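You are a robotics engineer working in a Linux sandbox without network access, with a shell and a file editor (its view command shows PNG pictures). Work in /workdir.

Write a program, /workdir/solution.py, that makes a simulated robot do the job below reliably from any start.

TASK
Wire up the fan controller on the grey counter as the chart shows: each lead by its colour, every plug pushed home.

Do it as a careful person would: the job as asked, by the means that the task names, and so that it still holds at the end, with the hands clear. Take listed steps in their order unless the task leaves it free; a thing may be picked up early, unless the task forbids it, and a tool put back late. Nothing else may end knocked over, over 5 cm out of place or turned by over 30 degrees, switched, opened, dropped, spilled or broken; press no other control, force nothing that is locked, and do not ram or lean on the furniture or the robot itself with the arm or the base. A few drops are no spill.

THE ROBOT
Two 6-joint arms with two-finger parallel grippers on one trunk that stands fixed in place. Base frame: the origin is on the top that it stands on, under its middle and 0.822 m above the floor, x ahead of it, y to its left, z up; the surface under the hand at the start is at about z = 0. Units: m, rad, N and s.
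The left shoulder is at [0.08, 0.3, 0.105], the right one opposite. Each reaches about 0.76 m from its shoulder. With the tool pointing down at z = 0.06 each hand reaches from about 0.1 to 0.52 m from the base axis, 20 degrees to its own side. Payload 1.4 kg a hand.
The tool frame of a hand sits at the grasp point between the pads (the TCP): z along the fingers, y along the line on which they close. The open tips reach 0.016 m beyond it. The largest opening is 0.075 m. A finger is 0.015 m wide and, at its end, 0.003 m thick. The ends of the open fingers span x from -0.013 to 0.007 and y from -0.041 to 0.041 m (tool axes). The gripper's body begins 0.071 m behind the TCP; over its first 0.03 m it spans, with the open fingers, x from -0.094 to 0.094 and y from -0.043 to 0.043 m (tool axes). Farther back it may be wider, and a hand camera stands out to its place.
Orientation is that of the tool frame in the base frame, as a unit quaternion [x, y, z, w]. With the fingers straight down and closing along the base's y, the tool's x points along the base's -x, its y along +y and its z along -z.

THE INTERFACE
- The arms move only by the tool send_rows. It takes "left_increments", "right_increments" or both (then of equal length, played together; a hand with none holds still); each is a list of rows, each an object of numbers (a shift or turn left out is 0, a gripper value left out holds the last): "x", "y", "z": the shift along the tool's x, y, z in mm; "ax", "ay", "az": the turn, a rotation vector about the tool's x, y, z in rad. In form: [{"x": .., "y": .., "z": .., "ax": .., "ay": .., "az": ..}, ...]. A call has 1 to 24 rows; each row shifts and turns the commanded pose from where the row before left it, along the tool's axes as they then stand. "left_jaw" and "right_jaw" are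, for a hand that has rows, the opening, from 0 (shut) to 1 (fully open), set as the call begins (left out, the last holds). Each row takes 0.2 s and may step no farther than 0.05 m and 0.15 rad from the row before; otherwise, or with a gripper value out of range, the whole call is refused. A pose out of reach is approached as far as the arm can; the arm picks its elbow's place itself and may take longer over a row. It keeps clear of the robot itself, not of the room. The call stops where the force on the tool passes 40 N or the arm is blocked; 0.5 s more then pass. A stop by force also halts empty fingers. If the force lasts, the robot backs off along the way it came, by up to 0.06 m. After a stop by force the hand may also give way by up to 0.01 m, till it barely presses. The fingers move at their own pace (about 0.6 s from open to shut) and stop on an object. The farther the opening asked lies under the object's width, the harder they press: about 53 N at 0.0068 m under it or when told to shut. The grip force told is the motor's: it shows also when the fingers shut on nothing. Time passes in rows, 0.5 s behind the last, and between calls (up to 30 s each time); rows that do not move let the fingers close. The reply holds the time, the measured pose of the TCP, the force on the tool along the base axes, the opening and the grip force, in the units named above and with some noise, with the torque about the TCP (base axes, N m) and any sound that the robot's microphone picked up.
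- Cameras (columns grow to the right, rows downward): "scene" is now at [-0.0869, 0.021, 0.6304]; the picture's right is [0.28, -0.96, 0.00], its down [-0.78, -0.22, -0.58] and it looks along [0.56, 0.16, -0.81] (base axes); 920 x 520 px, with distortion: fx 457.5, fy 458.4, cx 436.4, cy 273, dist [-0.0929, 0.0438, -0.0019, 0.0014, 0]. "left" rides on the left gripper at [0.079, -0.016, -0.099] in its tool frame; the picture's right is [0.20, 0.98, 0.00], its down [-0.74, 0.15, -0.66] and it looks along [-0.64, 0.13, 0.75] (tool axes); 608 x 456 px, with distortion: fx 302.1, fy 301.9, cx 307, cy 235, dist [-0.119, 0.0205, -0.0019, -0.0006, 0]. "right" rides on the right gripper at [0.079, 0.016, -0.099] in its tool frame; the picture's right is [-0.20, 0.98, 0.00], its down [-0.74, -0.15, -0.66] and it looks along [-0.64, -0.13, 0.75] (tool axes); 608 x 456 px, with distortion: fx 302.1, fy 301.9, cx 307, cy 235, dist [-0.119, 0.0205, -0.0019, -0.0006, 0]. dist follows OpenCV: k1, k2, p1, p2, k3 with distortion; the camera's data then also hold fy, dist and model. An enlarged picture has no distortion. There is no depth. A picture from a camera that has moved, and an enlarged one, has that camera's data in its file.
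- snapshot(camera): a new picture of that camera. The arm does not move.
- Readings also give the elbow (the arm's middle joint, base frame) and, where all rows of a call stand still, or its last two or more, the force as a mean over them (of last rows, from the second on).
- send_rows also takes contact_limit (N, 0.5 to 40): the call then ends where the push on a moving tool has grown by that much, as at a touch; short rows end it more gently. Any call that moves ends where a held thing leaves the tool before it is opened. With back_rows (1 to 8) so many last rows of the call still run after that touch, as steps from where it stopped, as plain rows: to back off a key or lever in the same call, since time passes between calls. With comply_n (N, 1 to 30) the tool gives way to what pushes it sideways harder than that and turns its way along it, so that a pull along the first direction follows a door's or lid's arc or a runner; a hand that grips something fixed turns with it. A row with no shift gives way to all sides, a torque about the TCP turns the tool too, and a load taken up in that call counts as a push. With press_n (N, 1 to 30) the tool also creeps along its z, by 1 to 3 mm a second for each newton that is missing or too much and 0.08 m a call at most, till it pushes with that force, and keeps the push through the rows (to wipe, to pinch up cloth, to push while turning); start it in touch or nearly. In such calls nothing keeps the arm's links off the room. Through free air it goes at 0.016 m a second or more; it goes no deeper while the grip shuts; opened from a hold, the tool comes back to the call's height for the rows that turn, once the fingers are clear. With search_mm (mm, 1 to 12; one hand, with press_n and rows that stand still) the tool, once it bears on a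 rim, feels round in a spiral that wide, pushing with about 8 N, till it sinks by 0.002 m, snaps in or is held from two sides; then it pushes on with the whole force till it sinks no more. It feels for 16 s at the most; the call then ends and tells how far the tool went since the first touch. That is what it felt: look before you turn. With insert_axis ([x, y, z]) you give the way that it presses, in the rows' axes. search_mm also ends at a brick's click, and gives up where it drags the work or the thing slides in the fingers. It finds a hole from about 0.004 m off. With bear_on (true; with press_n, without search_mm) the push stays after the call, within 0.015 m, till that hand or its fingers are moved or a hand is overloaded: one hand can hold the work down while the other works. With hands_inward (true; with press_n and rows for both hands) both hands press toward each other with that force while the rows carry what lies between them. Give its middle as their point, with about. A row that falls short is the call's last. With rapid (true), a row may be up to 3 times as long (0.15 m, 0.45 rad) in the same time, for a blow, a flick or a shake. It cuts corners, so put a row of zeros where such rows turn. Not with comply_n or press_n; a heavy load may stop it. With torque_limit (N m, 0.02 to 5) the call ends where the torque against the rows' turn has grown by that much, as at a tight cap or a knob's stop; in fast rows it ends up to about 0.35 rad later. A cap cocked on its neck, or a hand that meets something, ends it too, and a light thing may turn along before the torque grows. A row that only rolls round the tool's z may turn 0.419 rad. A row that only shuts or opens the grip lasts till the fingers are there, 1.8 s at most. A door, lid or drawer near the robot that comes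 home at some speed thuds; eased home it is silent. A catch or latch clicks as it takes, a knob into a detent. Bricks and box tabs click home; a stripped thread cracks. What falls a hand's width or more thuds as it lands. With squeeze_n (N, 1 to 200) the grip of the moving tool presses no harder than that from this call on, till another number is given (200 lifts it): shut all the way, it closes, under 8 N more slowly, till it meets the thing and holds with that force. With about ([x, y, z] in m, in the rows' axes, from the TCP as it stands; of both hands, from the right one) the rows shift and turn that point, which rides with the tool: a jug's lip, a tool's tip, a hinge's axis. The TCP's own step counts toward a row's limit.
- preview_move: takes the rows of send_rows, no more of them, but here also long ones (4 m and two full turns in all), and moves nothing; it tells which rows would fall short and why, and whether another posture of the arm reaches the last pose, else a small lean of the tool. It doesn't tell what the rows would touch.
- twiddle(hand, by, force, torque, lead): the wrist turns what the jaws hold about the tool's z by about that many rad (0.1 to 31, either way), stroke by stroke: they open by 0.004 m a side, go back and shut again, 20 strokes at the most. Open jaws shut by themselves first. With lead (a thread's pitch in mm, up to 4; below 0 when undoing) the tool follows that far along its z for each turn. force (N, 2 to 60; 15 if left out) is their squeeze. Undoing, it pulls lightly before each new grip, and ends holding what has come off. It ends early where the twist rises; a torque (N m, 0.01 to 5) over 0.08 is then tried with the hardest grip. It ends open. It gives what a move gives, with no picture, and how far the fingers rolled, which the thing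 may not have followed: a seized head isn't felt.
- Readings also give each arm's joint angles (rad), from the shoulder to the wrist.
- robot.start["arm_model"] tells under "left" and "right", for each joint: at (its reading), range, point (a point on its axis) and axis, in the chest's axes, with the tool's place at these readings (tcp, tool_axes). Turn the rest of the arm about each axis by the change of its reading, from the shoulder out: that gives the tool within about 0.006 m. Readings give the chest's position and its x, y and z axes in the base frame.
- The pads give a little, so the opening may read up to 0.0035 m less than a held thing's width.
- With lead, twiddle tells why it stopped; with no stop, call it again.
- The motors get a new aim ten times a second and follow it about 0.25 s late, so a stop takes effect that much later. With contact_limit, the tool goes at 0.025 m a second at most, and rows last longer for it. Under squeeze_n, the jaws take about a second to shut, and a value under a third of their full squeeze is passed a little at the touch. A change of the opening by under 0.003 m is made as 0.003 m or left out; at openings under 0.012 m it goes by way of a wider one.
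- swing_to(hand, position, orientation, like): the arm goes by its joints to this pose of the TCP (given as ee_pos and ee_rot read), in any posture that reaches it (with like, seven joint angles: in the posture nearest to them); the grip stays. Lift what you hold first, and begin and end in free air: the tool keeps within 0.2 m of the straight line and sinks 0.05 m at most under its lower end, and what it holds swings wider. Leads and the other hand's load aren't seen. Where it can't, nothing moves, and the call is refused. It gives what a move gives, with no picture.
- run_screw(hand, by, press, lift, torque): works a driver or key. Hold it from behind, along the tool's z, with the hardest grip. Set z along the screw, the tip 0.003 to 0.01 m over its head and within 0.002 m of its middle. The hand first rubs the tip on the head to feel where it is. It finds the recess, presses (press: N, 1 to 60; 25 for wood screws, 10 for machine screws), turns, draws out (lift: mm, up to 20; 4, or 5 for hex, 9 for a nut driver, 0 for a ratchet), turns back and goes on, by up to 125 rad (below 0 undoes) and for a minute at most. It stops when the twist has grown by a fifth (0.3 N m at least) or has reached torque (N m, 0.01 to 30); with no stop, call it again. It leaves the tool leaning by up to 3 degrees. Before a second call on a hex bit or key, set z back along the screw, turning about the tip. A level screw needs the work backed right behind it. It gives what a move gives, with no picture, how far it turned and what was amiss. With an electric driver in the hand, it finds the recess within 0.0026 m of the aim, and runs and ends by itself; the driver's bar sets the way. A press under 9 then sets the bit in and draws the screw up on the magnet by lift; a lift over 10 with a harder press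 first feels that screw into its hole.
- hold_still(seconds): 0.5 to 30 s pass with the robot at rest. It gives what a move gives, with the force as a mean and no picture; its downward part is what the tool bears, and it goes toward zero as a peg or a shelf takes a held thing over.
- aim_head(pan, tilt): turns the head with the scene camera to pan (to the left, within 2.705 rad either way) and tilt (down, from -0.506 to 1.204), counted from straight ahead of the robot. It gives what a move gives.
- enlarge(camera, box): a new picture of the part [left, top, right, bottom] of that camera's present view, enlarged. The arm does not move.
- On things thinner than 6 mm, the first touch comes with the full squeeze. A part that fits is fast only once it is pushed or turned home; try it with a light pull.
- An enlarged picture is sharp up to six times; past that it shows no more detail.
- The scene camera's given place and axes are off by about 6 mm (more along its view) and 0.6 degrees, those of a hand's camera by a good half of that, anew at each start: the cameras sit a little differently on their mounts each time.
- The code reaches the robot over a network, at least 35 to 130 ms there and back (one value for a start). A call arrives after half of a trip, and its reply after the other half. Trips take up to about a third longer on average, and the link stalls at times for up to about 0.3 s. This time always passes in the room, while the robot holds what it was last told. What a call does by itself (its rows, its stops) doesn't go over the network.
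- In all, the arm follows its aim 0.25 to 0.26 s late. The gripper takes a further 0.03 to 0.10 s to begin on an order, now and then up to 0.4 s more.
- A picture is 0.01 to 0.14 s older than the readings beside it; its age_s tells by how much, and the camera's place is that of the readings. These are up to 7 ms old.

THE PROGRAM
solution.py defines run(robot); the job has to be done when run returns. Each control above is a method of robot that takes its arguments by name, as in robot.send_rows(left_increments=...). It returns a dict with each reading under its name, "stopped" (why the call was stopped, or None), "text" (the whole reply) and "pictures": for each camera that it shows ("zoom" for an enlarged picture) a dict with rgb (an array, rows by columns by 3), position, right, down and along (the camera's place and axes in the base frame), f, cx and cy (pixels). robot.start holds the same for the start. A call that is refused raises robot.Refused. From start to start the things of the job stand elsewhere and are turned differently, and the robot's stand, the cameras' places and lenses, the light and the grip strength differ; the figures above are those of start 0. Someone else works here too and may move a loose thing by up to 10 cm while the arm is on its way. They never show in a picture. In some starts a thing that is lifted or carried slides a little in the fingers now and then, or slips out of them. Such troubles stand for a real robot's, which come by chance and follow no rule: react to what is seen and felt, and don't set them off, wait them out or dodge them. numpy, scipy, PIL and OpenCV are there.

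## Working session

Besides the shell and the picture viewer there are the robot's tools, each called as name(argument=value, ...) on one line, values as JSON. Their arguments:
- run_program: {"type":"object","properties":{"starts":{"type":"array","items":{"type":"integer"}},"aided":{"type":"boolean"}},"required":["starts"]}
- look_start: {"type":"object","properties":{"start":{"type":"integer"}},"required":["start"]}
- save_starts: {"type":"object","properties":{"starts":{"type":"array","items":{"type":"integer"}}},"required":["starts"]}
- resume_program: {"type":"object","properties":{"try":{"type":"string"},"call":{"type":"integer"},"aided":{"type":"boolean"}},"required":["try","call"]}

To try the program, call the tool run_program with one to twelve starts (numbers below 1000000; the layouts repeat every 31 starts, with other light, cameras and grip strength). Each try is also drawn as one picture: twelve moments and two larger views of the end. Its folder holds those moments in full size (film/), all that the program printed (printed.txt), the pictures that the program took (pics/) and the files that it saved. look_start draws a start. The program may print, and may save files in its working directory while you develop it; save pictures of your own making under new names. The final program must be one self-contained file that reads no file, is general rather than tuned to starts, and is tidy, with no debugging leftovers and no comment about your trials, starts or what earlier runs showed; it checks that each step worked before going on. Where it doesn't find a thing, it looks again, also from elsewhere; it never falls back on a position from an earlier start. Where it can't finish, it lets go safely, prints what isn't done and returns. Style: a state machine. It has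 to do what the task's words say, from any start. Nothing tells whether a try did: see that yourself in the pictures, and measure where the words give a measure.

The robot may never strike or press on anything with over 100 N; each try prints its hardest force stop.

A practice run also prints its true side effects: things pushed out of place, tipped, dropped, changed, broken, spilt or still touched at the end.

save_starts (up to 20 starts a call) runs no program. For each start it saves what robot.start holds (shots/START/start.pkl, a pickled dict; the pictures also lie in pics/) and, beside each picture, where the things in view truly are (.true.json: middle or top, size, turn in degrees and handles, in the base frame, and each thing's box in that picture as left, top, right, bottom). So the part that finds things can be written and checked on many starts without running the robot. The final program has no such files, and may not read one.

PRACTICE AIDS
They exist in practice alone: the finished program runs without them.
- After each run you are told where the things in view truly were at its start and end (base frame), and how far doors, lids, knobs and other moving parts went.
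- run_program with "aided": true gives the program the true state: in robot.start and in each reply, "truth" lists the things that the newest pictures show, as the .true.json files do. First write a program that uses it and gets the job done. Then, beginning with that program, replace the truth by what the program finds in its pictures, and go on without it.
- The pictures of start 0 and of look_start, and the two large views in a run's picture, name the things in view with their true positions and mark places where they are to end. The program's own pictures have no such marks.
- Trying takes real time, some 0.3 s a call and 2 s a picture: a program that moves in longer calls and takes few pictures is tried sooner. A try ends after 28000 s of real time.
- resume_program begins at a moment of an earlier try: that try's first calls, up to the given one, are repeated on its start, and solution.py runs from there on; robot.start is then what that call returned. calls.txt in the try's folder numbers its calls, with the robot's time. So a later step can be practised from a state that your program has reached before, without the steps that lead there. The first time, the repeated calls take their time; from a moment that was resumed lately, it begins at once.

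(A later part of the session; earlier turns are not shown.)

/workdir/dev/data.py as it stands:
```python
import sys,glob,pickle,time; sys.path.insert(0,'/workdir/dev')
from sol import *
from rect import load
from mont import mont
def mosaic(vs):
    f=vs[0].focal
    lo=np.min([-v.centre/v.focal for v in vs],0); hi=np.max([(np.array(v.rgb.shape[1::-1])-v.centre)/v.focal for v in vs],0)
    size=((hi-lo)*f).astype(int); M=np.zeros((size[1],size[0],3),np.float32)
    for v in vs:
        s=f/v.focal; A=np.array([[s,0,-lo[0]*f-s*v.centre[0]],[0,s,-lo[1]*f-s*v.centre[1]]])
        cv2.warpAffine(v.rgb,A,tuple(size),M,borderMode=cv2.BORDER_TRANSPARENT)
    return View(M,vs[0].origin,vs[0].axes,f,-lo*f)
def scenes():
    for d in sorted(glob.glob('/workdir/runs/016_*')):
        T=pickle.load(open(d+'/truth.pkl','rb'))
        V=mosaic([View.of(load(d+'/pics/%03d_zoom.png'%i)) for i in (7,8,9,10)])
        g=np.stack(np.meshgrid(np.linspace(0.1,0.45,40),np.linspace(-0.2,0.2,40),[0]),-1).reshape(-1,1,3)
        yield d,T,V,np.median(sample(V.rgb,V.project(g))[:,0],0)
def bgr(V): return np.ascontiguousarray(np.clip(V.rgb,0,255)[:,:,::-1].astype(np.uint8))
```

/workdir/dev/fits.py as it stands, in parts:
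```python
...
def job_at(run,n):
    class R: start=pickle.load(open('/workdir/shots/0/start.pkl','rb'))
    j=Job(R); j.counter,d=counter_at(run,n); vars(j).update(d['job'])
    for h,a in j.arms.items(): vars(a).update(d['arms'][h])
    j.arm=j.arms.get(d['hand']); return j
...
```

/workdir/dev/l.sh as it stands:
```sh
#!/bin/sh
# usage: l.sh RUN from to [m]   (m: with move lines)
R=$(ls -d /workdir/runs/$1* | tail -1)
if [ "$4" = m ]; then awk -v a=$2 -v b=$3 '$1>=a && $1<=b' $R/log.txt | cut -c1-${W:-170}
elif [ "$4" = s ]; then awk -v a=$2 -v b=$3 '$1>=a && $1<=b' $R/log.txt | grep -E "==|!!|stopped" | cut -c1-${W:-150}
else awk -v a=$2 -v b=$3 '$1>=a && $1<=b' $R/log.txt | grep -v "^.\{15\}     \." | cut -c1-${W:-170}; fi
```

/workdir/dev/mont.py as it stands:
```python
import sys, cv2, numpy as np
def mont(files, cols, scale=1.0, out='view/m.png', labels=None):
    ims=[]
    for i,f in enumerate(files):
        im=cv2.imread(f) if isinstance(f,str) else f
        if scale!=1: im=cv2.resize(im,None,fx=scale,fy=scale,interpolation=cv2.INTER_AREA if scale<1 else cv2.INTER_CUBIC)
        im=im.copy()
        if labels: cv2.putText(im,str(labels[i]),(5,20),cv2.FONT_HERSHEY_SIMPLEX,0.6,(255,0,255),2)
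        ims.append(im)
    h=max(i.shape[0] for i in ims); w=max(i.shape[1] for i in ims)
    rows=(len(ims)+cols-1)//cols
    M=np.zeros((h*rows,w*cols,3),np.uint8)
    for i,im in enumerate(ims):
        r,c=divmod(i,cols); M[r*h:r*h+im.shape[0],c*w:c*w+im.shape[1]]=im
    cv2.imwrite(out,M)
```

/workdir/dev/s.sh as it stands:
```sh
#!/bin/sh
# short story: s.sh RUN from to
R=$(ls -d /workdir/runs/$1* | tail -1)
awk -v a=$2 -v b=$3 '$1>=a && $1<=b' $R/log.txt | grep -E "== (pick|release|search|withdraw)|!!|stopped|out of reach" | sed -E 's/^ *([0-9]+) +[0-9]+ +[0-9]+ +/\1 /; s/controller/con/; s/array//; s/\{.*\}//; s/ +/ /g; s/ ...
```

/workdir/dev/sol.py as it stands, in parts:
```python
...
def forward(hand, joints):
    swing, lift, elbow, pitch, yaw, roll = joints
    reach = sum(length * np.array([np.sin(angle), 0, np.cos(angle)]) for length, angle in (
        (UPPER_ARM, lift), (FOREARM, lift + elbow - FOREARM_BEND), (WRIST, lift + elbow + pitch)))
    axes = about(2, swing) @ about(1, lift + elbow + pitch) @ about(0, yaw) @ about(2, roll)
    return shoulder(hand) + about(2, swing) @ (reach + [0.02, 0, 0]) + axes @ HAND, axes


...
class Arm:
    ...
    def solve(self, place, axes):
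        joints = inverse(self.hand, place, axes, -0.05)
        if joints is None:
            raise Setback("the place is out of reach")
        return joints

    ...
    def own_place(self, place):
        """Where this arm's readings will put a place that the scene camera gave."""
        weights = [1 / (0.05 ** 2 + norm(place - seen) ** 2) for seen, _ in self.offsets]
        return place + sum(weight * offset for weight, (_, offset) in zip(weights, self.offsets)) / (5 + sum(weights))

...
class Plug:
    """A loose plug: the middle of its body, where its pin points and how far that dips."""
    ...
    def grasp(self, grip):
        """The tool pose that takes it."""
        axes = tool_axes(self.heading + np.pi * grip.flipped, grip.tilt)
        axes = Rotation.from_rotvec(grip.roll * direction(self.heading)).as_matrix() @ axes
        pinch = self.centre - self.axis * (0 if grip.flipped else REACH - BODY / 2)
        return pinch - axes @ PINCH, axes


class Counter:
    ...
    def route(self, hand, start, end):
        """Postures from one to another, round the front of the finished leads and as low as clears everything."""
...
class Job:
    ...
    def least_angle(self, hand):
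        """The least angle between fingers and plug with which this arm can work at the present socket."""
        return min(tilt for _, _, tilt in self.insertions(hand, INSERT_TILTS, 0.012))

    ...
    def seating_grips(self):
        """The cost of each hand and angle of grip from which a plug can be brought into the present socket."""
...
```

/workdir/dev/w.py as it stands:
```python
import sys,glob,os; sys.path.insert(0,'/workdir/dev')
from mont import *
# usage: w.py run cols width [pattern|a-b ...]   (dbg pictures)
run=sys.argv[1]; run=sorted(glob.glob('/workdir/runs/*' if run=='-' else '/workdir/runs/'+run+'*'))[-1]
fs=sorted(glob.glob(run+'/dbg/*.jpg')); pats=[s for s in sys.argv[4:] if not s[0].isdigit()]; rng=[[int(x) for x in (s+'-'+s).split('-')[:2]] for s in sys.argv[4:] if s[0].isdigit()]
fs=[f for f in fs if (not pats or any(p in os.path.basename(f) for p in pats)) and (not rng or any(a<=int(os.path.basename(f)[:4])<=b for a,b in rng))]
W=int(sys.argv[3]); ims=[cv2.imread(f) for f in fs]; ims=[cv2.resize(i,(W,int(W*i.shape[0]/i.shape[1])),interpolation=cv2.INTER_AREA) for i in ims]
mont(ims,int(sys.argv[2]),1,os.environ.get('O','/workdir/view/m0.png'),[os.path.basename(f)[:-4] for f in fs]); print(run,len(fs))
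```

View /workdir/view/m0.png

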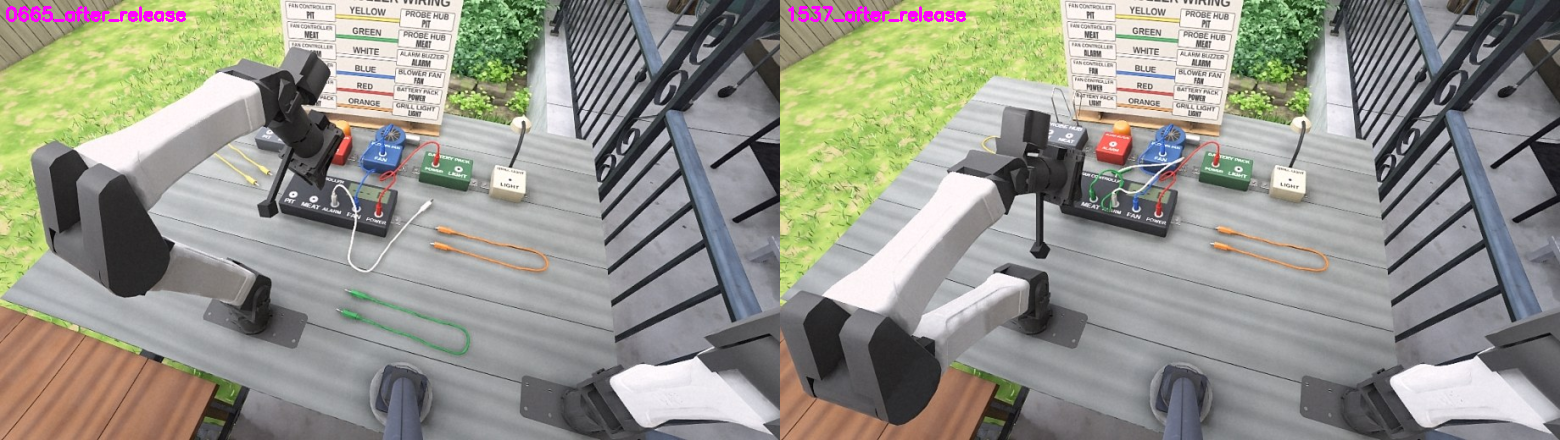

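```bash
cd /workdir; W=120 sh dev/l.sh 043_start4 991 1030 | sed -E 's/^ *([0-9]+) +[0-9]+ +[0-9]+ +/\1 /'; python dev/w.py 043_start4 4 390 held 995-1010 1119-1120 1193 1252 1350
```

```text
991 held 1.06 [23.4 -7.3  0.5] [ 30.2   0.3 -28.7]
991 == stand green controller MEAT left
991 == carry green controller MEAT left
994 held 0.86 [23.  -7.6  0.3] [ 29.2   0.7 -27.5]
994 held 0.87 [23.9 -7.2  0.2] [ 25.7   1.1 -27.3]
994 ring 0.67 moved [ 2.3 -0.4  0.6] to_hole [  6.8  -0.9 -18.4] plug [ 1.2 -3.9]
995 held 0.94 [23.6 -6.9  0.3] [ 25.6   1.  -28.1]
995 == aim green controller MEAT left
997 held 1.00 [24.  -6.7  0.4] [ 24.3   0.8 -27.9]
997 ring 0.62 moved [0.8 0.9 0.4] to_hole [-0.5  0.1 -3.2] plug [-1.8 -0.7]
999 held 0.98 [24.1 -6.7  0.4] [ 24.1   0.7 -27.9]
999 ring 0.63 moved [ 0.4  1.1 -0.2] to_hole [-0.3  0.4 -4.4] plug [-0.2  0.2]
999 == enter green controller MEAT left
1004 held 0.89 [24.1 -6.7  0.4] [ 23.8   0.9 -27.8]
1004 ring 0.57 moved [ 0.2 -0.4 -0.6] to_hole [-2.2 -0.3  4.8] plug [-1.1  0. ]
1004 sunk [3.1 0.2] F 4.6 travel 11.4 
1009 held 0.36 [24.1 -6.7  0.4] [ 23.3   1.2 -27.8]
1009 held 0.65 [22.3 -5.6  0. ] [ 13.7   3.2 -27.7]
1009 ring 0.50 moved [-0.5  1.6 -1.1] to_hole [-7.  -1.   6.5] plug [-11.2  -1.7]
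1009 sunk [1.7 0.5] F 10.7 travel 19.4 
1009 == withdraw green controller MEAT left
1011 held 0.86 [24.  -4.1 -0.2] [ 18.    2.3 -28.3]
1011 ring 0.68 moved [ 0.2 -2.2  2.6] to_hole [ -4.6  -1.3 -16.8] plug [-6.7 -0.9]
1012 held 0.99 [23.7 -6.1  0.2] [ 24.1   0.9 -28.7]
1012 == aim green controller MEAT left
1014 held 0.96 [23.6 -6.1  0.4] [ 24.    0.5 -28.1]
1014 ring 0.63 moved [-0.2  0.7 -0.5] to_hole [ 2.7  1.6 -6.4] plug [-0.2  0.5]
1016 held 1.00 [23.7 -6.1  0.4] [ 23.8   0.6 -28. ]
1016 ring 0.61 moved [-0.  -0.3 -0.3] to_hole [-0.1 -0.2 -4.3] plug [-0.5  0.2]
1016 == enter green controller MEAT left
1021 held 0.93 [23.7 -6.1  0.2] [ 24.    0.9 -27.9]
1021 ring 0.55 moved [ 0.1 -0.1 -0.4] to_hole [-1.6 -0.4  5. ] plug [-0.8 -0.3]
1021 sunk [3.8 0.3] F 5.4 travel 11.3 
1026 held 0.38 [23.3 -6.5  0.4] [ 21.8   1.3 -27.4]
1026 held 0.66 [21.  -4.2 -0.3] [ 10.    3.9 -28.2]
1026 ring 0.50 moved [-0.6  1.8 -1. ] to_hole [-7.7 -1.1  5.3] plug [-14.9  -2. ]
1026 sunk [-0.3  0.6] F 13.2 travel 19.3 
1026 == withdraw green controller MEAT left
1028 held 0.44 [21.  -4.2 -0.4] [ 10.5   3.4 -29.7]
1028 held 0.92 [22.8 -5.4 -0.1] [ 24.8   1.1 -29. ]
1028 ring 0.68 moved [ 0.4 -2.2  2.4] to_hole [ -1.1  -0.9 -15.9] plug [ 0.2 -0.4]
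1029 held 0.98 [22.7 -5.5  0.2] [ 25.1   0.5 -28.6]
1029 == aim green controller MEAT left
/workdir/runs/043_start4 9
```

View /workdir/view/m0.png

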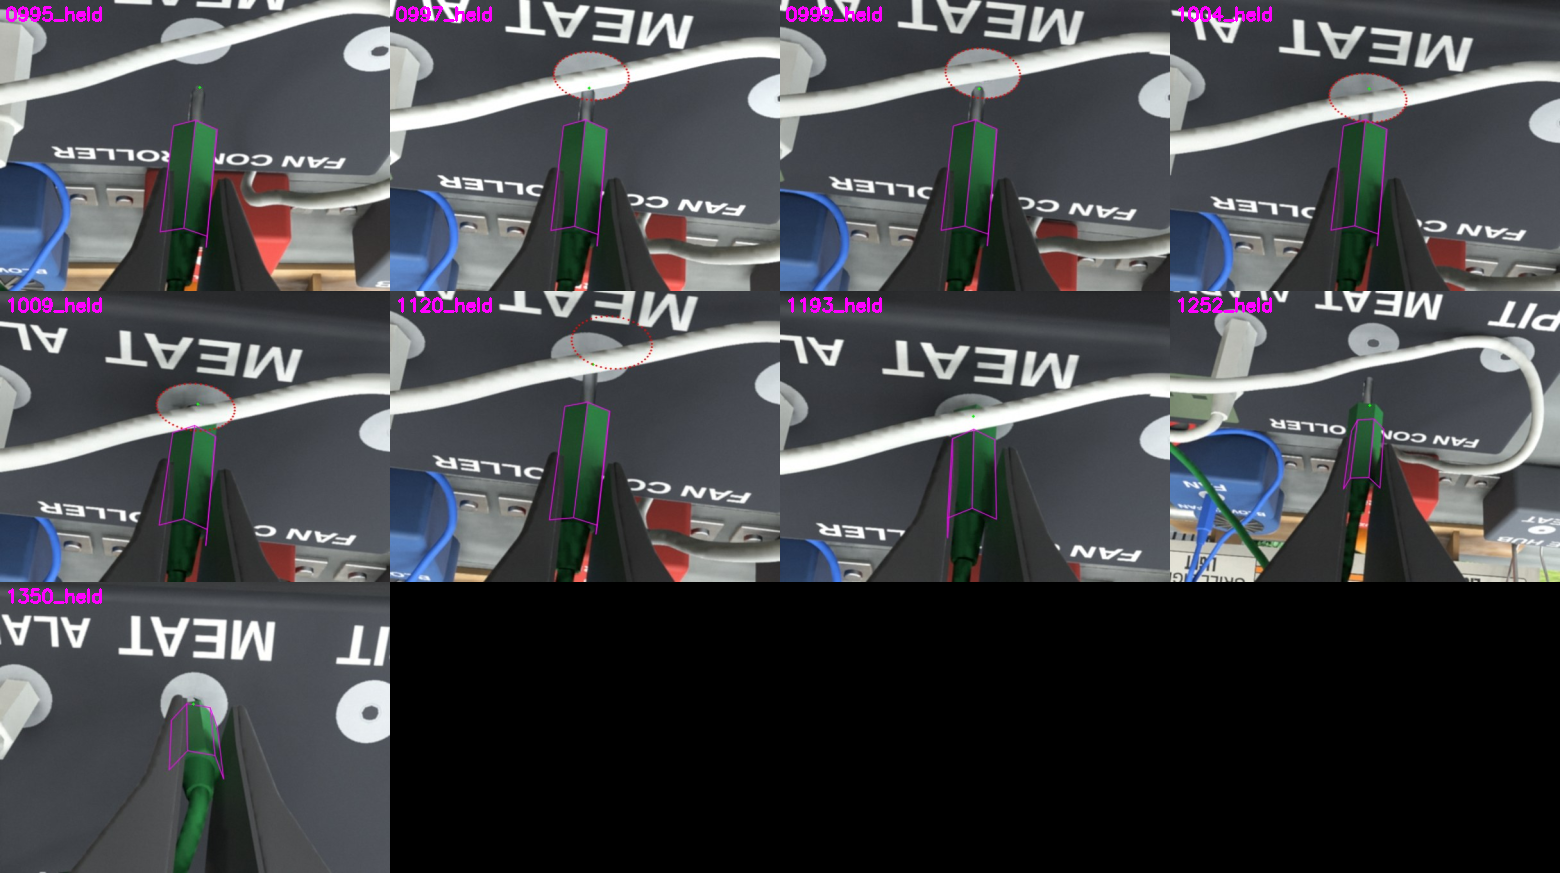

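```bash
cd /workdir; W=110 sh dev/s.sh 043_start0 330 1140 | cut -c1-110; python dev/w.py 043_start0 4 390 held 362-367 734-740 841 909 925-926 944 1099
```

```text
367 == withdraw blue blower FAN left
369 !! Setback the socket is not seen under the plug
381 == pick blue blower FAN left at [164. 115. 6.] cost 0.32 tilt 32 roll 0 flip 0 
431 == release blue blower FAN left
440 == pick white con ALARM right at [ 408. -106. 6.] cost 1.08 tilt -29 roll 0 flip 1 (([225., 50., 6.]), 105
460 == pick white con ALARM left at [ 450. -102. 6.] cost 0.93 tilt 32 roll -14 flip 0 
483 . send_ l 4 p [ 431.2 -105.1 27.8] F [-1.3 1.8 2.3] w 0.0 ['stops so far: 3, the hardest at 51 N', ' 4 (le
483 !! Setback the fingers missed the plug
491 == pick white con ALARM right at [228. 52. 5.] cost 1.11 tilt 0 roll 0 flip 1 (([225., 50., 6.]), 105)
511 == pick white con ALARM right at [ 452. -100. 7.] cost 1.37 tilt -29 roll 0 flip 1 (([225., 50., 6.]), 90)
532 == pick white con ALARM left at [238. 65. 2.] cost 0.41 tilt 13 roll 0 flip 0 
554 !! Setback the fingers missed the plug
562 == pick white con ALARM right at [206. 76. 6.] cost 0.97 tilt 0 roll 0 flip 0 (([125., 150., 6.]), 180)
566 == pick white con ALARM left at [206. 75. 7.] cost 0.41 tilt 13 roll 0 flip 0 
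622 == release white con ALARM left
631 == pick white buzzer ALARM left at [237. 176. -3.] cost 0.36 tilt 23 roll 0 flip 0 
640 . send_ l 4 p [228. 171.7 29.3] F [ 1.9 -2.6 8.9] w 34.6 ['stops so far: 4, the hardest at 51 N', ' 1 (lef
643 . send_ l 8 p [228.8 170.9 31.6] F [-1.4 0.5 4. ] w 19.8 ['stops so far: 5, the hardest at 51 N', ' 8 (lef
648 . send_ l 10 p [229.3 171.5 33.2] F [-0.7 0.8 6.3] w 19.8 ['stops so far: 6, the hardest at 51 N', ' 10 (l
653 !! Setback the fingers missed the plug
656 . send_ l 22 p [263.8 166.1 217.4] F [ 0.8 0. -1. ] w 20.0 ['left hand out of reach, approached as far as 
660 == pick white buzzer ALARM left at [232. 176. 5.] cost 0.72 tilt 32 roll 0 flip 0 
665 . send_ l 3 p [237.2 172.8 46.4] F [-1.6 4. 19.9] w 19.7 ['stops so far: 7, the hardest at 58 N', ' 3 (lef
665 !! Setback the hand cannot get to the plug
672 == pick white buzzer ALARM left at [230. 174. 11.] cost 0.60 tilt 28 roll 0 flip 0 
675 == pick white buzzer ALARM left at [237. 174. 10.] cost 1.12 tilt 0 roll 0 flip 1 (([225., 175., 6.]), -12
695 == pick white buzzer ALARM right at [230. 178. 0.] cost 1.29 tilt -29 roll 0 flip 0 (([200., 175., 6.]), -
715 == pick white buzzer ALARM left at [200. 181. 6.] cost 0.41 tilt 13 roll 0 flip 0 
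740 !! Setback the plug is not properly in the fingers
746 . send_ l 5 p [284.3 357.4 84.6] F [ 0. 0.9 -0.9] w 20.0 ['left hand out of reach, approached as far as th
751 == pick white buzzer ALARM left at [279. 360. 6.] cost 0.41 tilt 13 roll 0 flip 0 
838 == withdraw white buzzer ALARM left
841 !! Setback the plug cannot be stood up in the fingers
852 == pick white buzzer ALARM left at [285. 366. 4.] cost 0.97 tilt 0 roll 0 flip 1 (([275., 375., 6.]), 105)
870 == pick white buzzer ALARM left at [274. 372. 6.] cost 1.26 tilt 13 roll 0 flip 0 
909 == withdraw white buzzer ALARM left
941 == withdraw white buzzer ALARM left
944 !! Setback the socket is not seen under the plug
955 == pick green con MEAT left at [208. -51. 6.] cost 0.89 tilt 0 roll 0 flip 0 (([175., 25., 6.]), 105)
975 == pick green con MEAT left at [180. 20. 6.] cost 0.41 tilt 13 roll 0 flip 0 
1031 == release green con MEAT left
1040 == pick green hub MEAT left at [288. -49. 6.] cost 1.00 tilt 0 roll 0 flip 1 (([175., 0., 6.]), -165)
1060 == pick green hub MEAT left at [175. -13. 6.] cost 0.41 tilt 13 roll 0 flip 0 
1099 !! Setback the plug is not properly in the fingers
1105 . send_ l 5 p [237. 314.6 84.8] F [ 0.6 0.8 -0.8] w 20.0 ['left hand out of reach, approached as far as t
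1110 == search green hub MEAT left
1115 == pick green hub MEAT left at [275. 304. 6.] cost 1.06 tilt 0 roll 0 flip 1 (([300., 400., 6.]), 135)
1133 == search green hub MEAT left
1138 == pick green hub MEAT left at [344. 172. 46.] cost 1.03 tilt 23 roll 0 flip 0 
1140 !! Setback the plug is not where it was
/workdir/runs/043_start0 11
```

View /workdir/view/m0.png

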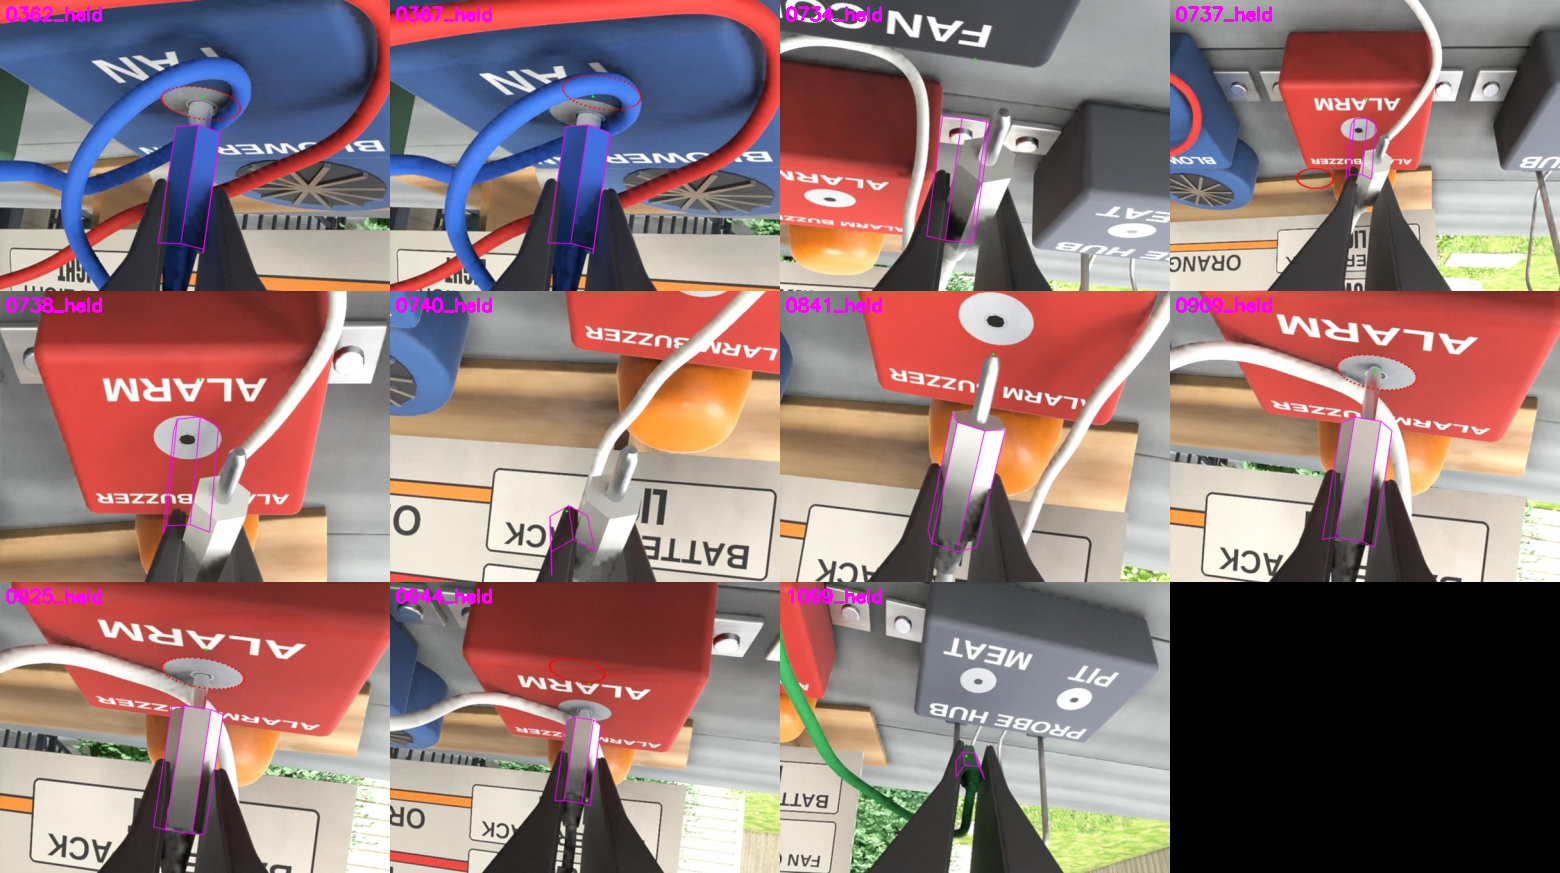

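```bash
cd /workdir; f() { W=135 sh dev/l.sh $@ | sed -E 's/^ *([0-9]+) +[0-9]+ +[0-9]+ +/\1 /; s/\[.stops so.*//; s/ +/ /g; s/send_ //'; }; f 043_start0 726 734 m; f 043_start0 900 944 | grep -v "^[0-9]* held [01].[789]" ; f 043_start0 1096 1099 m; f 043_start0 826 841 m
```

```text
726 held 0.85 [19.3 -1.4 0.4] [68.2 1.1 22.3]
726 == stand white buzzer ALARM left
727 . l 15 p [426.4 234.8 89. ] F [ 0.1 -0.5 0.6] w 10.0 
728 . l 3 p [433.7 235.9 59. ] F [-1. 0.3 8.1] w 10.0 
729 . l 4 p [433.2 234.7 59.3] F [ 2.8 -0.1 3.7] w 10.0 
730 . l 4 {'squeeze_n': 1.5, 'left_jaw': 0.0} p [431.3 234.8 57.7] F [ 0.9 -0.4 1.2] w 10.9 
731 . l 8 p [411.7 235.2 58.8] F [ 1. -1. 0.7] w 10.9 
732 . l 4 {'squeeze_n': 200, 'left_jaw': 0.0} p [410.9 235.6 59. ] F [1. 0.4 0.6] w 10.0 
733 . l 5 p [414.4 237.4 85. ] F [-0.2 -0.2 -1.6] w 10.0 
734 held 0.71 [25.3 -5.4 -1.3] [26. -1.2 -6.7]
734 held 0.79 [20. -8.4 -1.8] [ 56.3 -1.8 -19.1]
734 == stand white buzzer ALARM left
734 == carry white buzzer ALARM left
900 ring 0.69 moved [-0.4 0.7 0.5] to_hole [ 1.4 -0.4 -3.1] plug [ 2.2 -0.2]
902 ring 0.72 moved [-0. -0.9 -0.4] to_hole [-0.1 0.5 -4.6] plug [-0.3 0.6]
902 == enter white buzzer ALARM left
905 held 0.69 [21.4 -2.6 -0.3] [39.9 0.8 0. ]
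905 held 0.68 [20.5 -1.1 -0.5] [42.8 0.7 -0.5]
905 ring 0.71 moved [-0.2 -0.5 -0.5] to_hole [-0.7 0.6 1.7] plug [-1.2 0.5]
905 sunk [1.4 0.5] F 6.9 travel 7.6 
909 held 0.68 [20.4 -2.8 -0.3] [40.4 1. 0.3]
909 ring 0.70 moved [-0.9 1.3 -2.4] to_hole [-0.3 0.4 0.6] plug [-1. 0.2]
909 sunk [0.5 0.4] F 11.5 travel 13.6 
909 == withdraw white buzzer ALARM left
911 ring 0.72 moved [ 0.9 -1.7 3.6] to_hole [-0.3 0.2 -3.9] plug [-0.9 0.4]
911 == aim white buzzer ALARM left
913 ring 0.76 moved [ 0.5 1.4 -0.9] to_hole [ 0.3 0.4 -7.6] plug [0.5 0.4]
915 ring 0.71 moved [-0.2 -0.1 0.4] to_hole [ 3.2 -0.4 -4.6] plug [ 2.4 -0.2]
917 ring 0.70 moved [-0. -1. 0.4] to_hole [ 2.1 -0.6 -2.2] plug [ 1. -0.1]
919 ring 0.72 moved [-0.2 0.2 -0.6] to_hole [ 0.7 -0.3 -4.2] plug [ 1.5 -0. ]
919 == enter white buzzer ALARM left
925 ring 0.72 moved [ 0.1 0.2 -0.8] to_hole [ 0.1 -0.1 4.5] plug [ 1.4 -0.1]
925 sunk [4.4 0.1] F 7.4 travel 13.2 
930 ring 0.71 moved [-0.9 1.3 -2.3] to_hole [ 0.7 -0.2 6.8] plug [ 1.7 -0.2]
930 sunk [6.9 0.1] F 13.8 travel 21.2 
930 == push white buzzer ALARM left
934 ring 0.66 moved [-1.6 -0.1 -2.9] to_hole [ 1.7 -0.1 7.9] plug [2.3 0.1]
934 sunk [8.3 0. ] F 17.7 travel 27.2 
938 ring 0.63 moved [-1.8 1.6 -6.7] to_hole [ 1.8 -0.2 8.4] plug [ 2.7 -0.1]
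938 sunk [8.9 0. ] F 20.7 travel 33.2 
941 held 0.69 [20. -3.1 -0.2] [46.3 0.4 0.6]
941 ring 0.65 moved [-1. -0.3 -0.8] to_hole [ 0.8 -0.2 9.3] plug [ 1.8 -0.4]
941 sunk [9.4 0.1] F 24.7 travel 37.2 
941 == withdraw white buzzer ALARM left
944 held 0.62 [19.5 -3.6 -0.5] [44.4 -0.3 -0.6]
944 ring 0.18 moved [ 0.5 -5.6 8.4] to_hole [-1.1 -4.7 -3.5] plug [1.4 0.7]
944 !! Setback the socket is not seen under the plug
944 == recover white buzzer ALARM left
1096 held 1.08 [21.4 -5.1 0.2] [25.9 -0.1 0.2]
1096 == stand green hub MEAT left
1096 == carry green hub MEAT left
1097 . l 21 p [511.5 318.1 116.7] F [ 0.3 -0.4 -1.5] w 10.1 
1098 . l 6 p [505.7 319.2 106. ] F [1.3 0.3 0.6] w 10.1 
1099 held -0.08 [21.7 -4.9 -0.5] [26.3 -0.4 -0.1]
1099 held 0.22 [24.1 -6.6 0.1] [-24.7 1.7 -14.8]
1099 !! Setback the plug is not properly in the fingers
1099 == recover green hub MEAT left
826 . l 2 p [512. 202. 86.8] F [-0.6 -0.3 0.7] w 10.0 
827 . l 2 p [512.4 202.3 85.3] F [ 0.1 -0.2 0.7] w 10.0 
828 . l 2 p [511.8 202.4 83.4] F [-0.7 -0.5 1.2] w 10.0 
829 held 0.48 [22.4 -1.7 0.8] [30. 6.7 20. ]
829 held 0.80 [17.9 0.5 0.3] [66.3 3.3 29.4]
829 ring 0.72 moved [ 0.1 0.9 -0.7] to_hole [20.9 -2.6 -4.7] plug [33.9 -5.2]
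829 sunk [7.8 0.2] F 1.2 travel 11.8 
830 . l 2 p [512.3 201.9 80.9] F [-0.4 0.2 0.2] w 10.0 
831 . l 2 p [511.9 202. 78.8] F [ 0.1 -0.2 0.7] w 10.0 
832 . l 2 p [512.8 202.2 77.5] F [-0.1 0.1 0.1] w 10.0 
833 . l 2 p [512.6 202.3 75.4] F [-1.5 0.9 0.6] w 10.0 
834 held 0.84 [18.1 0.7 -0.2] [66.4 2.3 13.4]
834 ring 0.60 moved [-0.1 -0. 0.1] to_hole [20.6 -1.5 3.3] plug [34.1 -4.2]
834 sunk [13.5 0.8] F 0.6 travel 19.8 
834 == push white buzzer ALARM left
835 . l 2 p [512.2 202.1 74. ] F [ 0.1 -0.1 5.5] w 10.0 
836 . l 7 p [511.6 202. 72.8] F [ 1.6 -0.4 9.1] w 10.0 
837 . l 4 p [511.7 202.9 72. ] F [ 1. -0.5 7.3] w 10.0 
838 held 0.87 [17.9 1.1 -0.2] [67.4 1.9 13.8]
838 ring 0.59 moved [-0.8 0.7 -1.9] to_hole [21.3 -1.5 4. ] plug [35.1 -4.1]
838 sunk [14.5 0.8] F 7.3 travel 25.8 
838 == withdraw white buzzer ALARM left
839 . l 19 p [515.2 202.9 104.7] F [ 0.8 -0.1 0. ] w 10.0 
840 held 0.91 [18.6 1.4 -0.2] [70.7 1.2 13.9]
840 ring 0.93 moved [ 0.4 -1.7 3.6] to_hole [ 20.2 -3.4 -25.9] plug [37.5 -4.1]
841 held 1.04 [19.5 1.8 -0.2] [75.4 0.5 14.3]
841 == stand white buzzer ALARM left
841 !! Setback the plug cannot be stood up in the fingers
841 == recover white buzzer ALARM left
```

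```bash
cd /workdir; cat /tmp/t10.py; sed -n 1,60p dev/fits.py | cut -c1-200; grep -h "out of reach" runs/043_start*/calls.txt 2>/dev/null | head -3; ls runs/043_start4
```

```text
import sys; sys.path.insert(0,'/workdir/dev')
from fits import *
import time
print(forward('left',PARK['left'])[0])
class R: start=pickle.load(open('/workdir/shots/0/start.pkl','rb'))
j=Job(R); c=j.counter
for o in ((.338,.13),(.349,.236),(.32,.225),(.287,.13),(.349,.123),(.33,.19)):
    c.origin=np.array([*o,0]); c.axes=np.eye(3); c.seated={}; out=[]
    for col,*ends in WIRING:
        for s,e in (ends,ends[::-1]):
            j.colour,j.socket,j.other_end=col,s,e; t=time.time(); g=j.seating_grips()
            out.append(s[:3]+s.split()[1][:2]+':'+'/'.join(h[0]+''.join(str(int(np.degrees(a)+.1)//10) for hh,a in g if hh==h) for h in SIDE if any(hh==h for hh,a in g))); c.seated[s]=col
    print(o,' '.join(out),round(time.time()-t,2))
import sys; sys.path.insert(0,'/workdir/dev')
from data import *
np.set_printoptions(precision=2,suppress=True,linewidth=200)
def fit(run,n,tag='held'):
    f=glob.glob('/workdir/runs/%s*/fits/%04d_%s.pkl'%(run,n,tag))[0]; return fitf(f)
def fitf(f):
    j,o,a,fo,c,grey,colour,(args,r)=pickle.load(open(f,'rb'))
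    return View(cv2.imdecode(j,1)[:,:,::-1].astype(np.float32),o,a,fo,c),grey,colour,args,r
def draw(view,p,colour):
    im=bgr(view)
    A,B=[c[0] for c in ridge_points(view,*held_pose(p[None]),p[5:],(0,BODY))]
    for a,b in [*zip(A,B),*zip(A,A[1:]),*zip(B,B[1:])]: cv2.line(im,tuple((a*16).astype(int)),tuple((b*16).astype(int)),(255,0,255),1,cv2.LINE_AA,4)
    return im
def pic(run,call):
    d=sorted(glob.glob('/workdir/runs/%s*'%run))[-1]
    ks=[int(l.split()[0]) for l in open(d+'/calls.txt') if l.split()[-1]=='enlarge']
    fs=sorted(glob.glob(d+'/pics/*_zoom.png'),key=lambda f:int(f.split('/')[-1].split('_')[0]))
    return View.of(load(fs[ks.index(call)-len(ks)]))
class Un(pickle.Unpickler):
    def find_class(s,m,n): return type(n,(),{}) if m in('__main__','dbg') else super().find_class(m,n)
def counter_at(run,n):
    d=Un(open(glob.glob('/workdir/runs/%s*/st/%d.pkl'%(run,n))[0],'rb')).load(); c=Counter(None); vars(c).update(d['counter'])
    (j,*cam),fixed=pickle.load(open(d['view'],'rb')); c.view=View(cv2.imdecode(j,1)[:,:,::-1].astype(np.float32),*cam)
    c.fixed_colours={k:np.unpackbits(v)[:s[0]*s[1]].reshape(s)>0 for k,(v,s) in fixed.items()}; c.maps={}
    return c,d
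def crop(V,p,half=70):
    u=np.maximum(V.project(p).astype(int)-half,0); return View(V.rgb[u[1]:u[1]+2*half,u[0]:u[0]+2*half],V.origin,V.axes,V.focal,V.centre-u)
def job_at(run,n):
    class R: start=pickle.load(open('/workdir/shots/0/start.pkl','rb'))
    j=Job(R); j.counter,d=counter_at(run,n); vars(j).update(d['job'])
    for h,a in j.arms.items(): vars(a).update(d['arms'][h])
    j.arm=j.arms.get(d['hand']); return j
def pd(p): return '%.2f %s t%d r%d f%d %s'%(p.cost,p.grip.hand,np.degrees(p.grip.tilt),np.degrees(p.grip.roll),p.grip.flipped,(list((p.rest.centre[:2]*1000).round().astype(int).tolist()),int(np.degree
calls.txt
dbg
film
film.png
fits
log.txt
pics
printed.txt
solution.py
st
```

```bash
cd /workdir; grep -h "out of reach" runs/043_start*/log.txt | sed -E 's/^ *([0-9]+) +[0-9]+ +[0-9]+ +/\1 /; s/\{.*\}//; s/F \[.*out of reach, approached as far as the arm can//; s/ +/ /g' | cut -c1-150
```

```text
46 . send_ l 2 p [179.5 37.8 47.2] : row 1 (row 1: joint 6 at its end (1 is at the should']
324 . send_ l 20 p [264.8 290.1 97. ] : row 1 (row 1: joint 4 at its end (1 is at the should', 'stops so far: 3, the hardest at 51 N']
656 . send_ l 22 p [263.8 166.1 217.4] : row 4 (row 4: joint 4 at its end (1 is at the should', 'stops so far: 6, the hardest at 51 N']
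746 . send_ l 5 p [284.3 357.4 84.6] : row 4 (row 4: joint 4 at its end (1 is at the should', 'stops so far: 7, the hardest at 58 N']
1105 . send_ l 5 p [237. 314.6 84.8] : row 5 (row 5: joint 4 at its end (1 is at the should', 'stops so far: 7, the hardest at 58 N']
1142 . send_ l 5 p [354.7 186.4 137. ] : row 5 (row 5: joint 4 at its end (1 is at the should', 'stops so far: 7, the hardest at 58 N']
1156 . send_ l 5 p [355.3 187.5 136.7] : row 5 (row 5: joint 4 at its end (1 is at the should', 'stops so far: 7, the hardest at 58 N']
245 . send_ l 5 p [477.8 88.3 96.3] : row 3 (row 3: joint 4 at its end (1 is at the should']
405 . send_ l 17 p [253.1 367.2 85.6] : row 1 (row 1: joint 4 at its end (1 is at the should', 'stops so far: 3, the hardest at 48 N']
818 . send_ l 20 p [204. 268.2 194.3] : row 11 (row 11: joint 4 at its end (1 is at the shou', 'stops so far: 8, the hardest at 48 N']
820 . send_ l 5 p [202.3 267.1 194.2] : row 1 (row 1: joint 4 at its end (1 is at the should', 'stops so far: 8, the hardest at 48 N']
961 . send_ l 18 p [201.1 283.8 148.3] : row 2 (row 2: joint 4 at its end (1 is at the should', 'stops so far: 9, the hardest at 51 N']
963 . send_ l 5 p [201.2 283.6 148.1] : row 1 (row 1: joint 4 at its end (1 is at the should', 'stops so far: 9, the hardest at 51 N']
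1352 . send_ l 9 p [329.2 279.4 123.5] : row 9 (row 9: joint 4 at its end (1 is at the should', 'stops so far: 9, the hardest at 51 N']
1484 . send_ l 21 p [361.2 430.3 189. ] : row 4 (row 4: joint 4 at its end (1 is at the should', 'stops so far: 11, the hardest at 51 N']
1536 . send_ l 8 p [279.3 289.4 118.1] : row 7 (row 7: the arm would meet the robot's body; s", 'stops so far: 11, the hardest at 51 N']
```

```bash
cd /workdir; f() { W=150 sh dev/l.sh $@ | sed -E 's/^ *([0-9]+) +[0-9]+ +[0-9]+ +/\1 /; s/\[.stops so.*//; s/ +/ /g; s/send_ //'; }; f 043_start4 952 965 m; cat > /tmp/r1.py <<'E'
import sys; sys.path.insert(0,'/workdir/dev')
from fits import *
j=job_at('043_start4',959); a=j.arm
print(a.parked,a.posture,a.joints,a.told[0],a.place)
p=j.plan; plug=Plug(a.own_place(p.plug.centre),p.plug.axis); pl,ax=plug.grasp(p.grip)
for q in j.counter.route('left',a.posture,a.solve(pl-0.05*ax[:,2],ax)): print(q,forward('left',q)[0])
j=job_at('043_start4',20)
for o in ((.338,.13),(.349,.236),(.287,.13)):
    c=j.counter; c.origin=np.array([*o,0]); c.axes=np.eye(3); c.seated={}; out=[]
    for col,*ends in WIRING:
        for s,e in (ends,ends[::-1]):
            j.colour,j.socket,j.other_end=col,s,e; g=j.seating_grips()
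            out.append(s[:3]+s.split()[1][:2]+':'+'/'.join(h[0]+str(int(np.degrees(j.least_angle(h))+.1)) for h in SIDE if any(hh==h for hh,a in g))); c.seated[s]=col
    print(o,' '.join(out))
E
python /tmp/r1.py
```

```text
952 . l 6 p [337.4 233.4 96.9] F [-1.6 -0.7 6.9] w 19.9 
952 !! Setback the hand cannot get to the plug
952 == recover white controller ALARM left
953 . l 4 {'squeeze_n': 200, 'left_jaw': 0.267} p [336.7 233.6 98.6] F [-0.9 -0.5 3.7] w 19.9 
954 . l 4 p [342.2 233.7 137. ] F [-2.5 0.2 -0.5] w 19.9 
954 == survey white controller ALARM left
955 . l 18 p [106.5 686. 252.1] F [-0.5 -2. -1.6] w 19.9 
959 plugs green [(0.96, [144, 118, 6], 92, 0), (0.96, [122, 122, 6], 84, 0)]
959 == pick green controller MEAT left at [144. 118. 6.] cost 0.36 tilt 23 roll 0 flip 0 
960 . l 24 {'left_jaw': 0.267} p [205.8 300.4 148.6] F [-1.3 0.2 -1.7] w 19.9 
961 . l 18 {'left_jaw': 0.267} p [201.1 283.8 148.3] F [-0.3 0.9 -0.2] w 19.9 ['left hand out of reach, approached as far as th
961 !! Setback the arm was stopped on its way
961 == recover green controller MEAT left
962 . l 4 {'squeeze_n': 200, 'left_jaw': 0.267} p [201.2 283.6 148.1] F [ 0.7 0.4 -0.5] w 19.9 
963 . l 5 p [201.2 283.6 148.1] F [-0.2 0.1 -0.2] w 19.9 ['left hand out of reach, approached as far as the arm can: row 1 (ro
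963 == survey green controller MEAT left
964 . l 20 p [107.9 680.8 239.9] F [-0.6 -1.5 -0.5] w 19.9 
True [ 1.45  0.25  1.1   1.3   0.   -0.  ] [ 1.42  0.33  0.94  1.41 -0.07  0.01] [0.11 0.68 0.24] [0.11 0.69 0.25]
[ 1.45  0.15  1.64  0.86  0.   -0.  ] [0.11 0.68 0.14]
[ 1.3   0.08  1.7   0.92 -0.    0.01] [0.15 0.64 0.14]
[ 1.16  0.01  1.76  0.98 -0.01  0.02] [0.19 0.6  0.14]
[ 1.01 -0.07  1.83  1.04 -0.01  0.03] [0.21 0.55 0.14]
[ 0.86 -0.16  1.9   1.11 -0.02  0.04] [0.22 0.5  0.14]
[ 0.71 -0.25  1.97  1.18 -0.02  0.05] [0.22 0.45 0.14]
[ 0.57 -0.35  2.04  1.26 -0.03  0.06] [0.21 0.4  0.14]
[ 0.42 -0.32  2.02  1.3  -0.03  0.07] [0.22 0.38 0.14]
[ 0.27 -0.29  2.    1.34 -0.04  0.08] [0.22 0.36 0.14]
[ 0.12 -0.26  1.99  1.38 -0.04  0.1 ] [0.23 0.33 0.14]
[-0.03 -0.24  1.98  1.41 -0.05  0.11] [0.22 0.31 0.14]
[-0.18 -0.21  1.97  1.44 -0.05  0.12] [0.22 0.29 0.14]
[-0.33 -0.18  1.96  1.47 -0.06  0.13] [0.21 0.26 0.14]
[-0.49 -0.13  1.92  1.47 -0.06  0.14] [0.21 0.24 0.14]
[-0.66 -0.07  1.87  1.47 -0.07  0.15] [0.21 0.2  0.14]
[-0.83 -0.02  1.82  1.48 -0.07  0.16] [0.2  0.17 0.14]
[-0.99  0.04  1.77  1.48 -0.07  0.17] [0.19 0.14 0.14]
[-1.16  0.06  1.74  1.46 -0.08  0.18] [0.17 0.11 0.14]
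[-1.32  0.11  1.69  1.48 -0.08  0.19] [0.14 0.09 0.14]
[-1.32  0.4   1.75  1.4  -0.08  0.19] [0.14 0.09 0.06]
(0.338, 0.13) conPO:l11/r11 batPO:r26 conFA:l11 bloFA:l23 conAL:l11 buzAL:l14 conME:l11 hubME:l14 conPI:l11 hubPI:l14 batLI:r20 griLI:r29
(0.349, 0.236) conPO:l11/r26 batPO:l29 conFA:l11 bloFA:l17 conAL:l11 buzAL:l14 conME:l11 hubME:l20 conPI:l11 hubPI:l23 batLI:r32 griLI:r26
(0.287, 0.13) conPO:l11/r11 batPO:l29/r14 conFA:l11 bloFA:l14 conAL:l11 buzAL:l11 conME:l11 hubME:l11 conPI:l11 hubPI:l11 batLI:r11 griLI:r14
```

```bash
cd /workdir; for r in runs/04[0-3]*; do grep -E "sunk|== (release|withdraw)" $r/log.txt | sed -E 's/^ *([0-9]+) +[0-9]+ +[0-9]+ +/\1 /; s/ +/ /g; s/controller/con/; s/travel //' | awk '/sunk/{a=a" |"$0; next} /release/{print $0": "a; a=""; next} {if (a ~ /snap/) print "W " $0": "a; a=""}' | sed -E 's/\|[0-9]+ sunk/|/g; s/== release//' | cut -c1-200; done
```

```text
100  red con POWER left:  | [1.5 0.2] F 5.3 9.4  | [4.6 0.2] F 13.1 15.4  | [9.2 0.2] F 12.6 21.4 snap | [9.1 0.2] F 16.8 23.4 snap
177  red battery POWER right:  | [2.5 0.1] F 6.0 9.7  | [4.6 0.1] F 10.5 17.7  | [9.4 0.1] F 10.0 23.7 snap | [9.3 0.1] F 15.8 27.7 snap
228  blue con FAN left:  | [2.2 0.2] F 6.4 9.1  | [5. 0.3] F 12.5 15.1  | [9.4 0.2] F 14.1 21.1 snap | [9.4 0.3] F 17.3 23.1 snap
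280  blue blower FAN left:  | [2.6 0.2] F 4.8 10.5  | [4.5 0.2] F 8.6 18.5  | [9.3 0.3] F 8.5 24.5 snap | [9.2 0.2] F 16.0 28.5 snap
432  white con ALARM left:  | [3.6 0.1] F 4.6 13.1  | [6.9 0.2] F 11.1 19.1  | [8.8 0.2] F 16.2 25.1  | [9.7 0.2] F 22.2 31.1  | [13.9 0.2] F 18.4 33.1 snap
184  red con POWER left:  | [3.2 0.1] F 5.3 10.2  | [5.2 0. ] F 12.9 16.2  | [9.4 0. ] F 16.7 22.2 snap
242  red battery POWER right:  | [2.2 0.1] F 5.1 12.1  | [4.7 0.1] F 11.3 20.1  | [5.6 0.1] F 14.8 26.1  | [9.3 0.1] F 18.4 32.1 snap
291  blue con FAN left:  | [2.5 0.2] F 8.8 10.1  | [5.2 0.2] F 12.3 18.1  | [9.4 0.2] F 16.8 22.1 snap
431  blue blower FAN left:  | [2.3 0.1] F 6.7 11.5  | [4.7 0.1] F 10.3 19.5  | [9.3 0.1] F 15.0 25.5 snap | [9.3 0.1] F 15.9 29.5 snap
622  white con ALARM left:  | [4.3 0. ] F 5.2 11.2  | [9. 0.] F 11.4 17.2  | [13.8 0.1] F 14.6 23.2 snap | [13.8 0.1] F 19.0 25.2 snap
1031  green con MEAT left:  | [7.6 0.1] F 5.3 13.1  | [9.7 0.1] F 13.9 19.1  | [13.8 0.1] F 19.2 25.1 snap
1327  yellow con PIT left:  | [3.8 0.2] F 5.0 9.2  | [9. 0.1] F 11.1 17.2  | [13.8 0.1] F 15.5 23.2 snap
126  red con POWER left:  | [2.5 0.6] F 5.0 10.7  | [5.3 0.5] F 13.0 16.7  | [9.5 0.4] F 15.7 22.7 snap
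314  red battery POWER right:  | [2.2 0.1] F 5.4 12.7  | [4.1 0.1] F 8.6 20.7  | [5.5 0.1] F 15.3 26.7  | [9.3 0. ] F 15.4 30.7 snap
372  blue con FAN left:  | [2.3 0.3] F 5.4 9.2  | [5. 0.3] F 12.3 15.2  | [9.3 0.3] F 15.2 21.2 snap
498  blue blower FAN left:  | [3.4 0. ] F 6.5 11.9  | [4.7 0.3] F 11.6 19.9  | [9.3 0.3] F 15.1 25.9 snap
661  white con ALARM left:  | [6.8 0.3] F 3.1 13.1  | [9.4 0.3] F 13.4 19.1  | [13.7 0.3] F 16.9 25.1 snap
W 1050 == withdraw green con MEAT left:  | [4.1 0.1] F 4.9 8.9  | [5.5 0.4] F 10.7 16.9  | [4.8 0.4] F 14.6 22.9 snap | [4.5 0.4] F 17.3 24.9 snap
1533  green con MEAT left:  | [5. 0.1] F 2.9 10.1  | [8.2 0.1] F 8.9 18.1  | [13.6 0.1] F 13.5 24.1 snap | [13.7 0.1] F 17.6 26.1 snapgrep: runs/041_start0/log.txt: No such file or directory
grep: runs/042_start0/log.txt: No such file or directory
```

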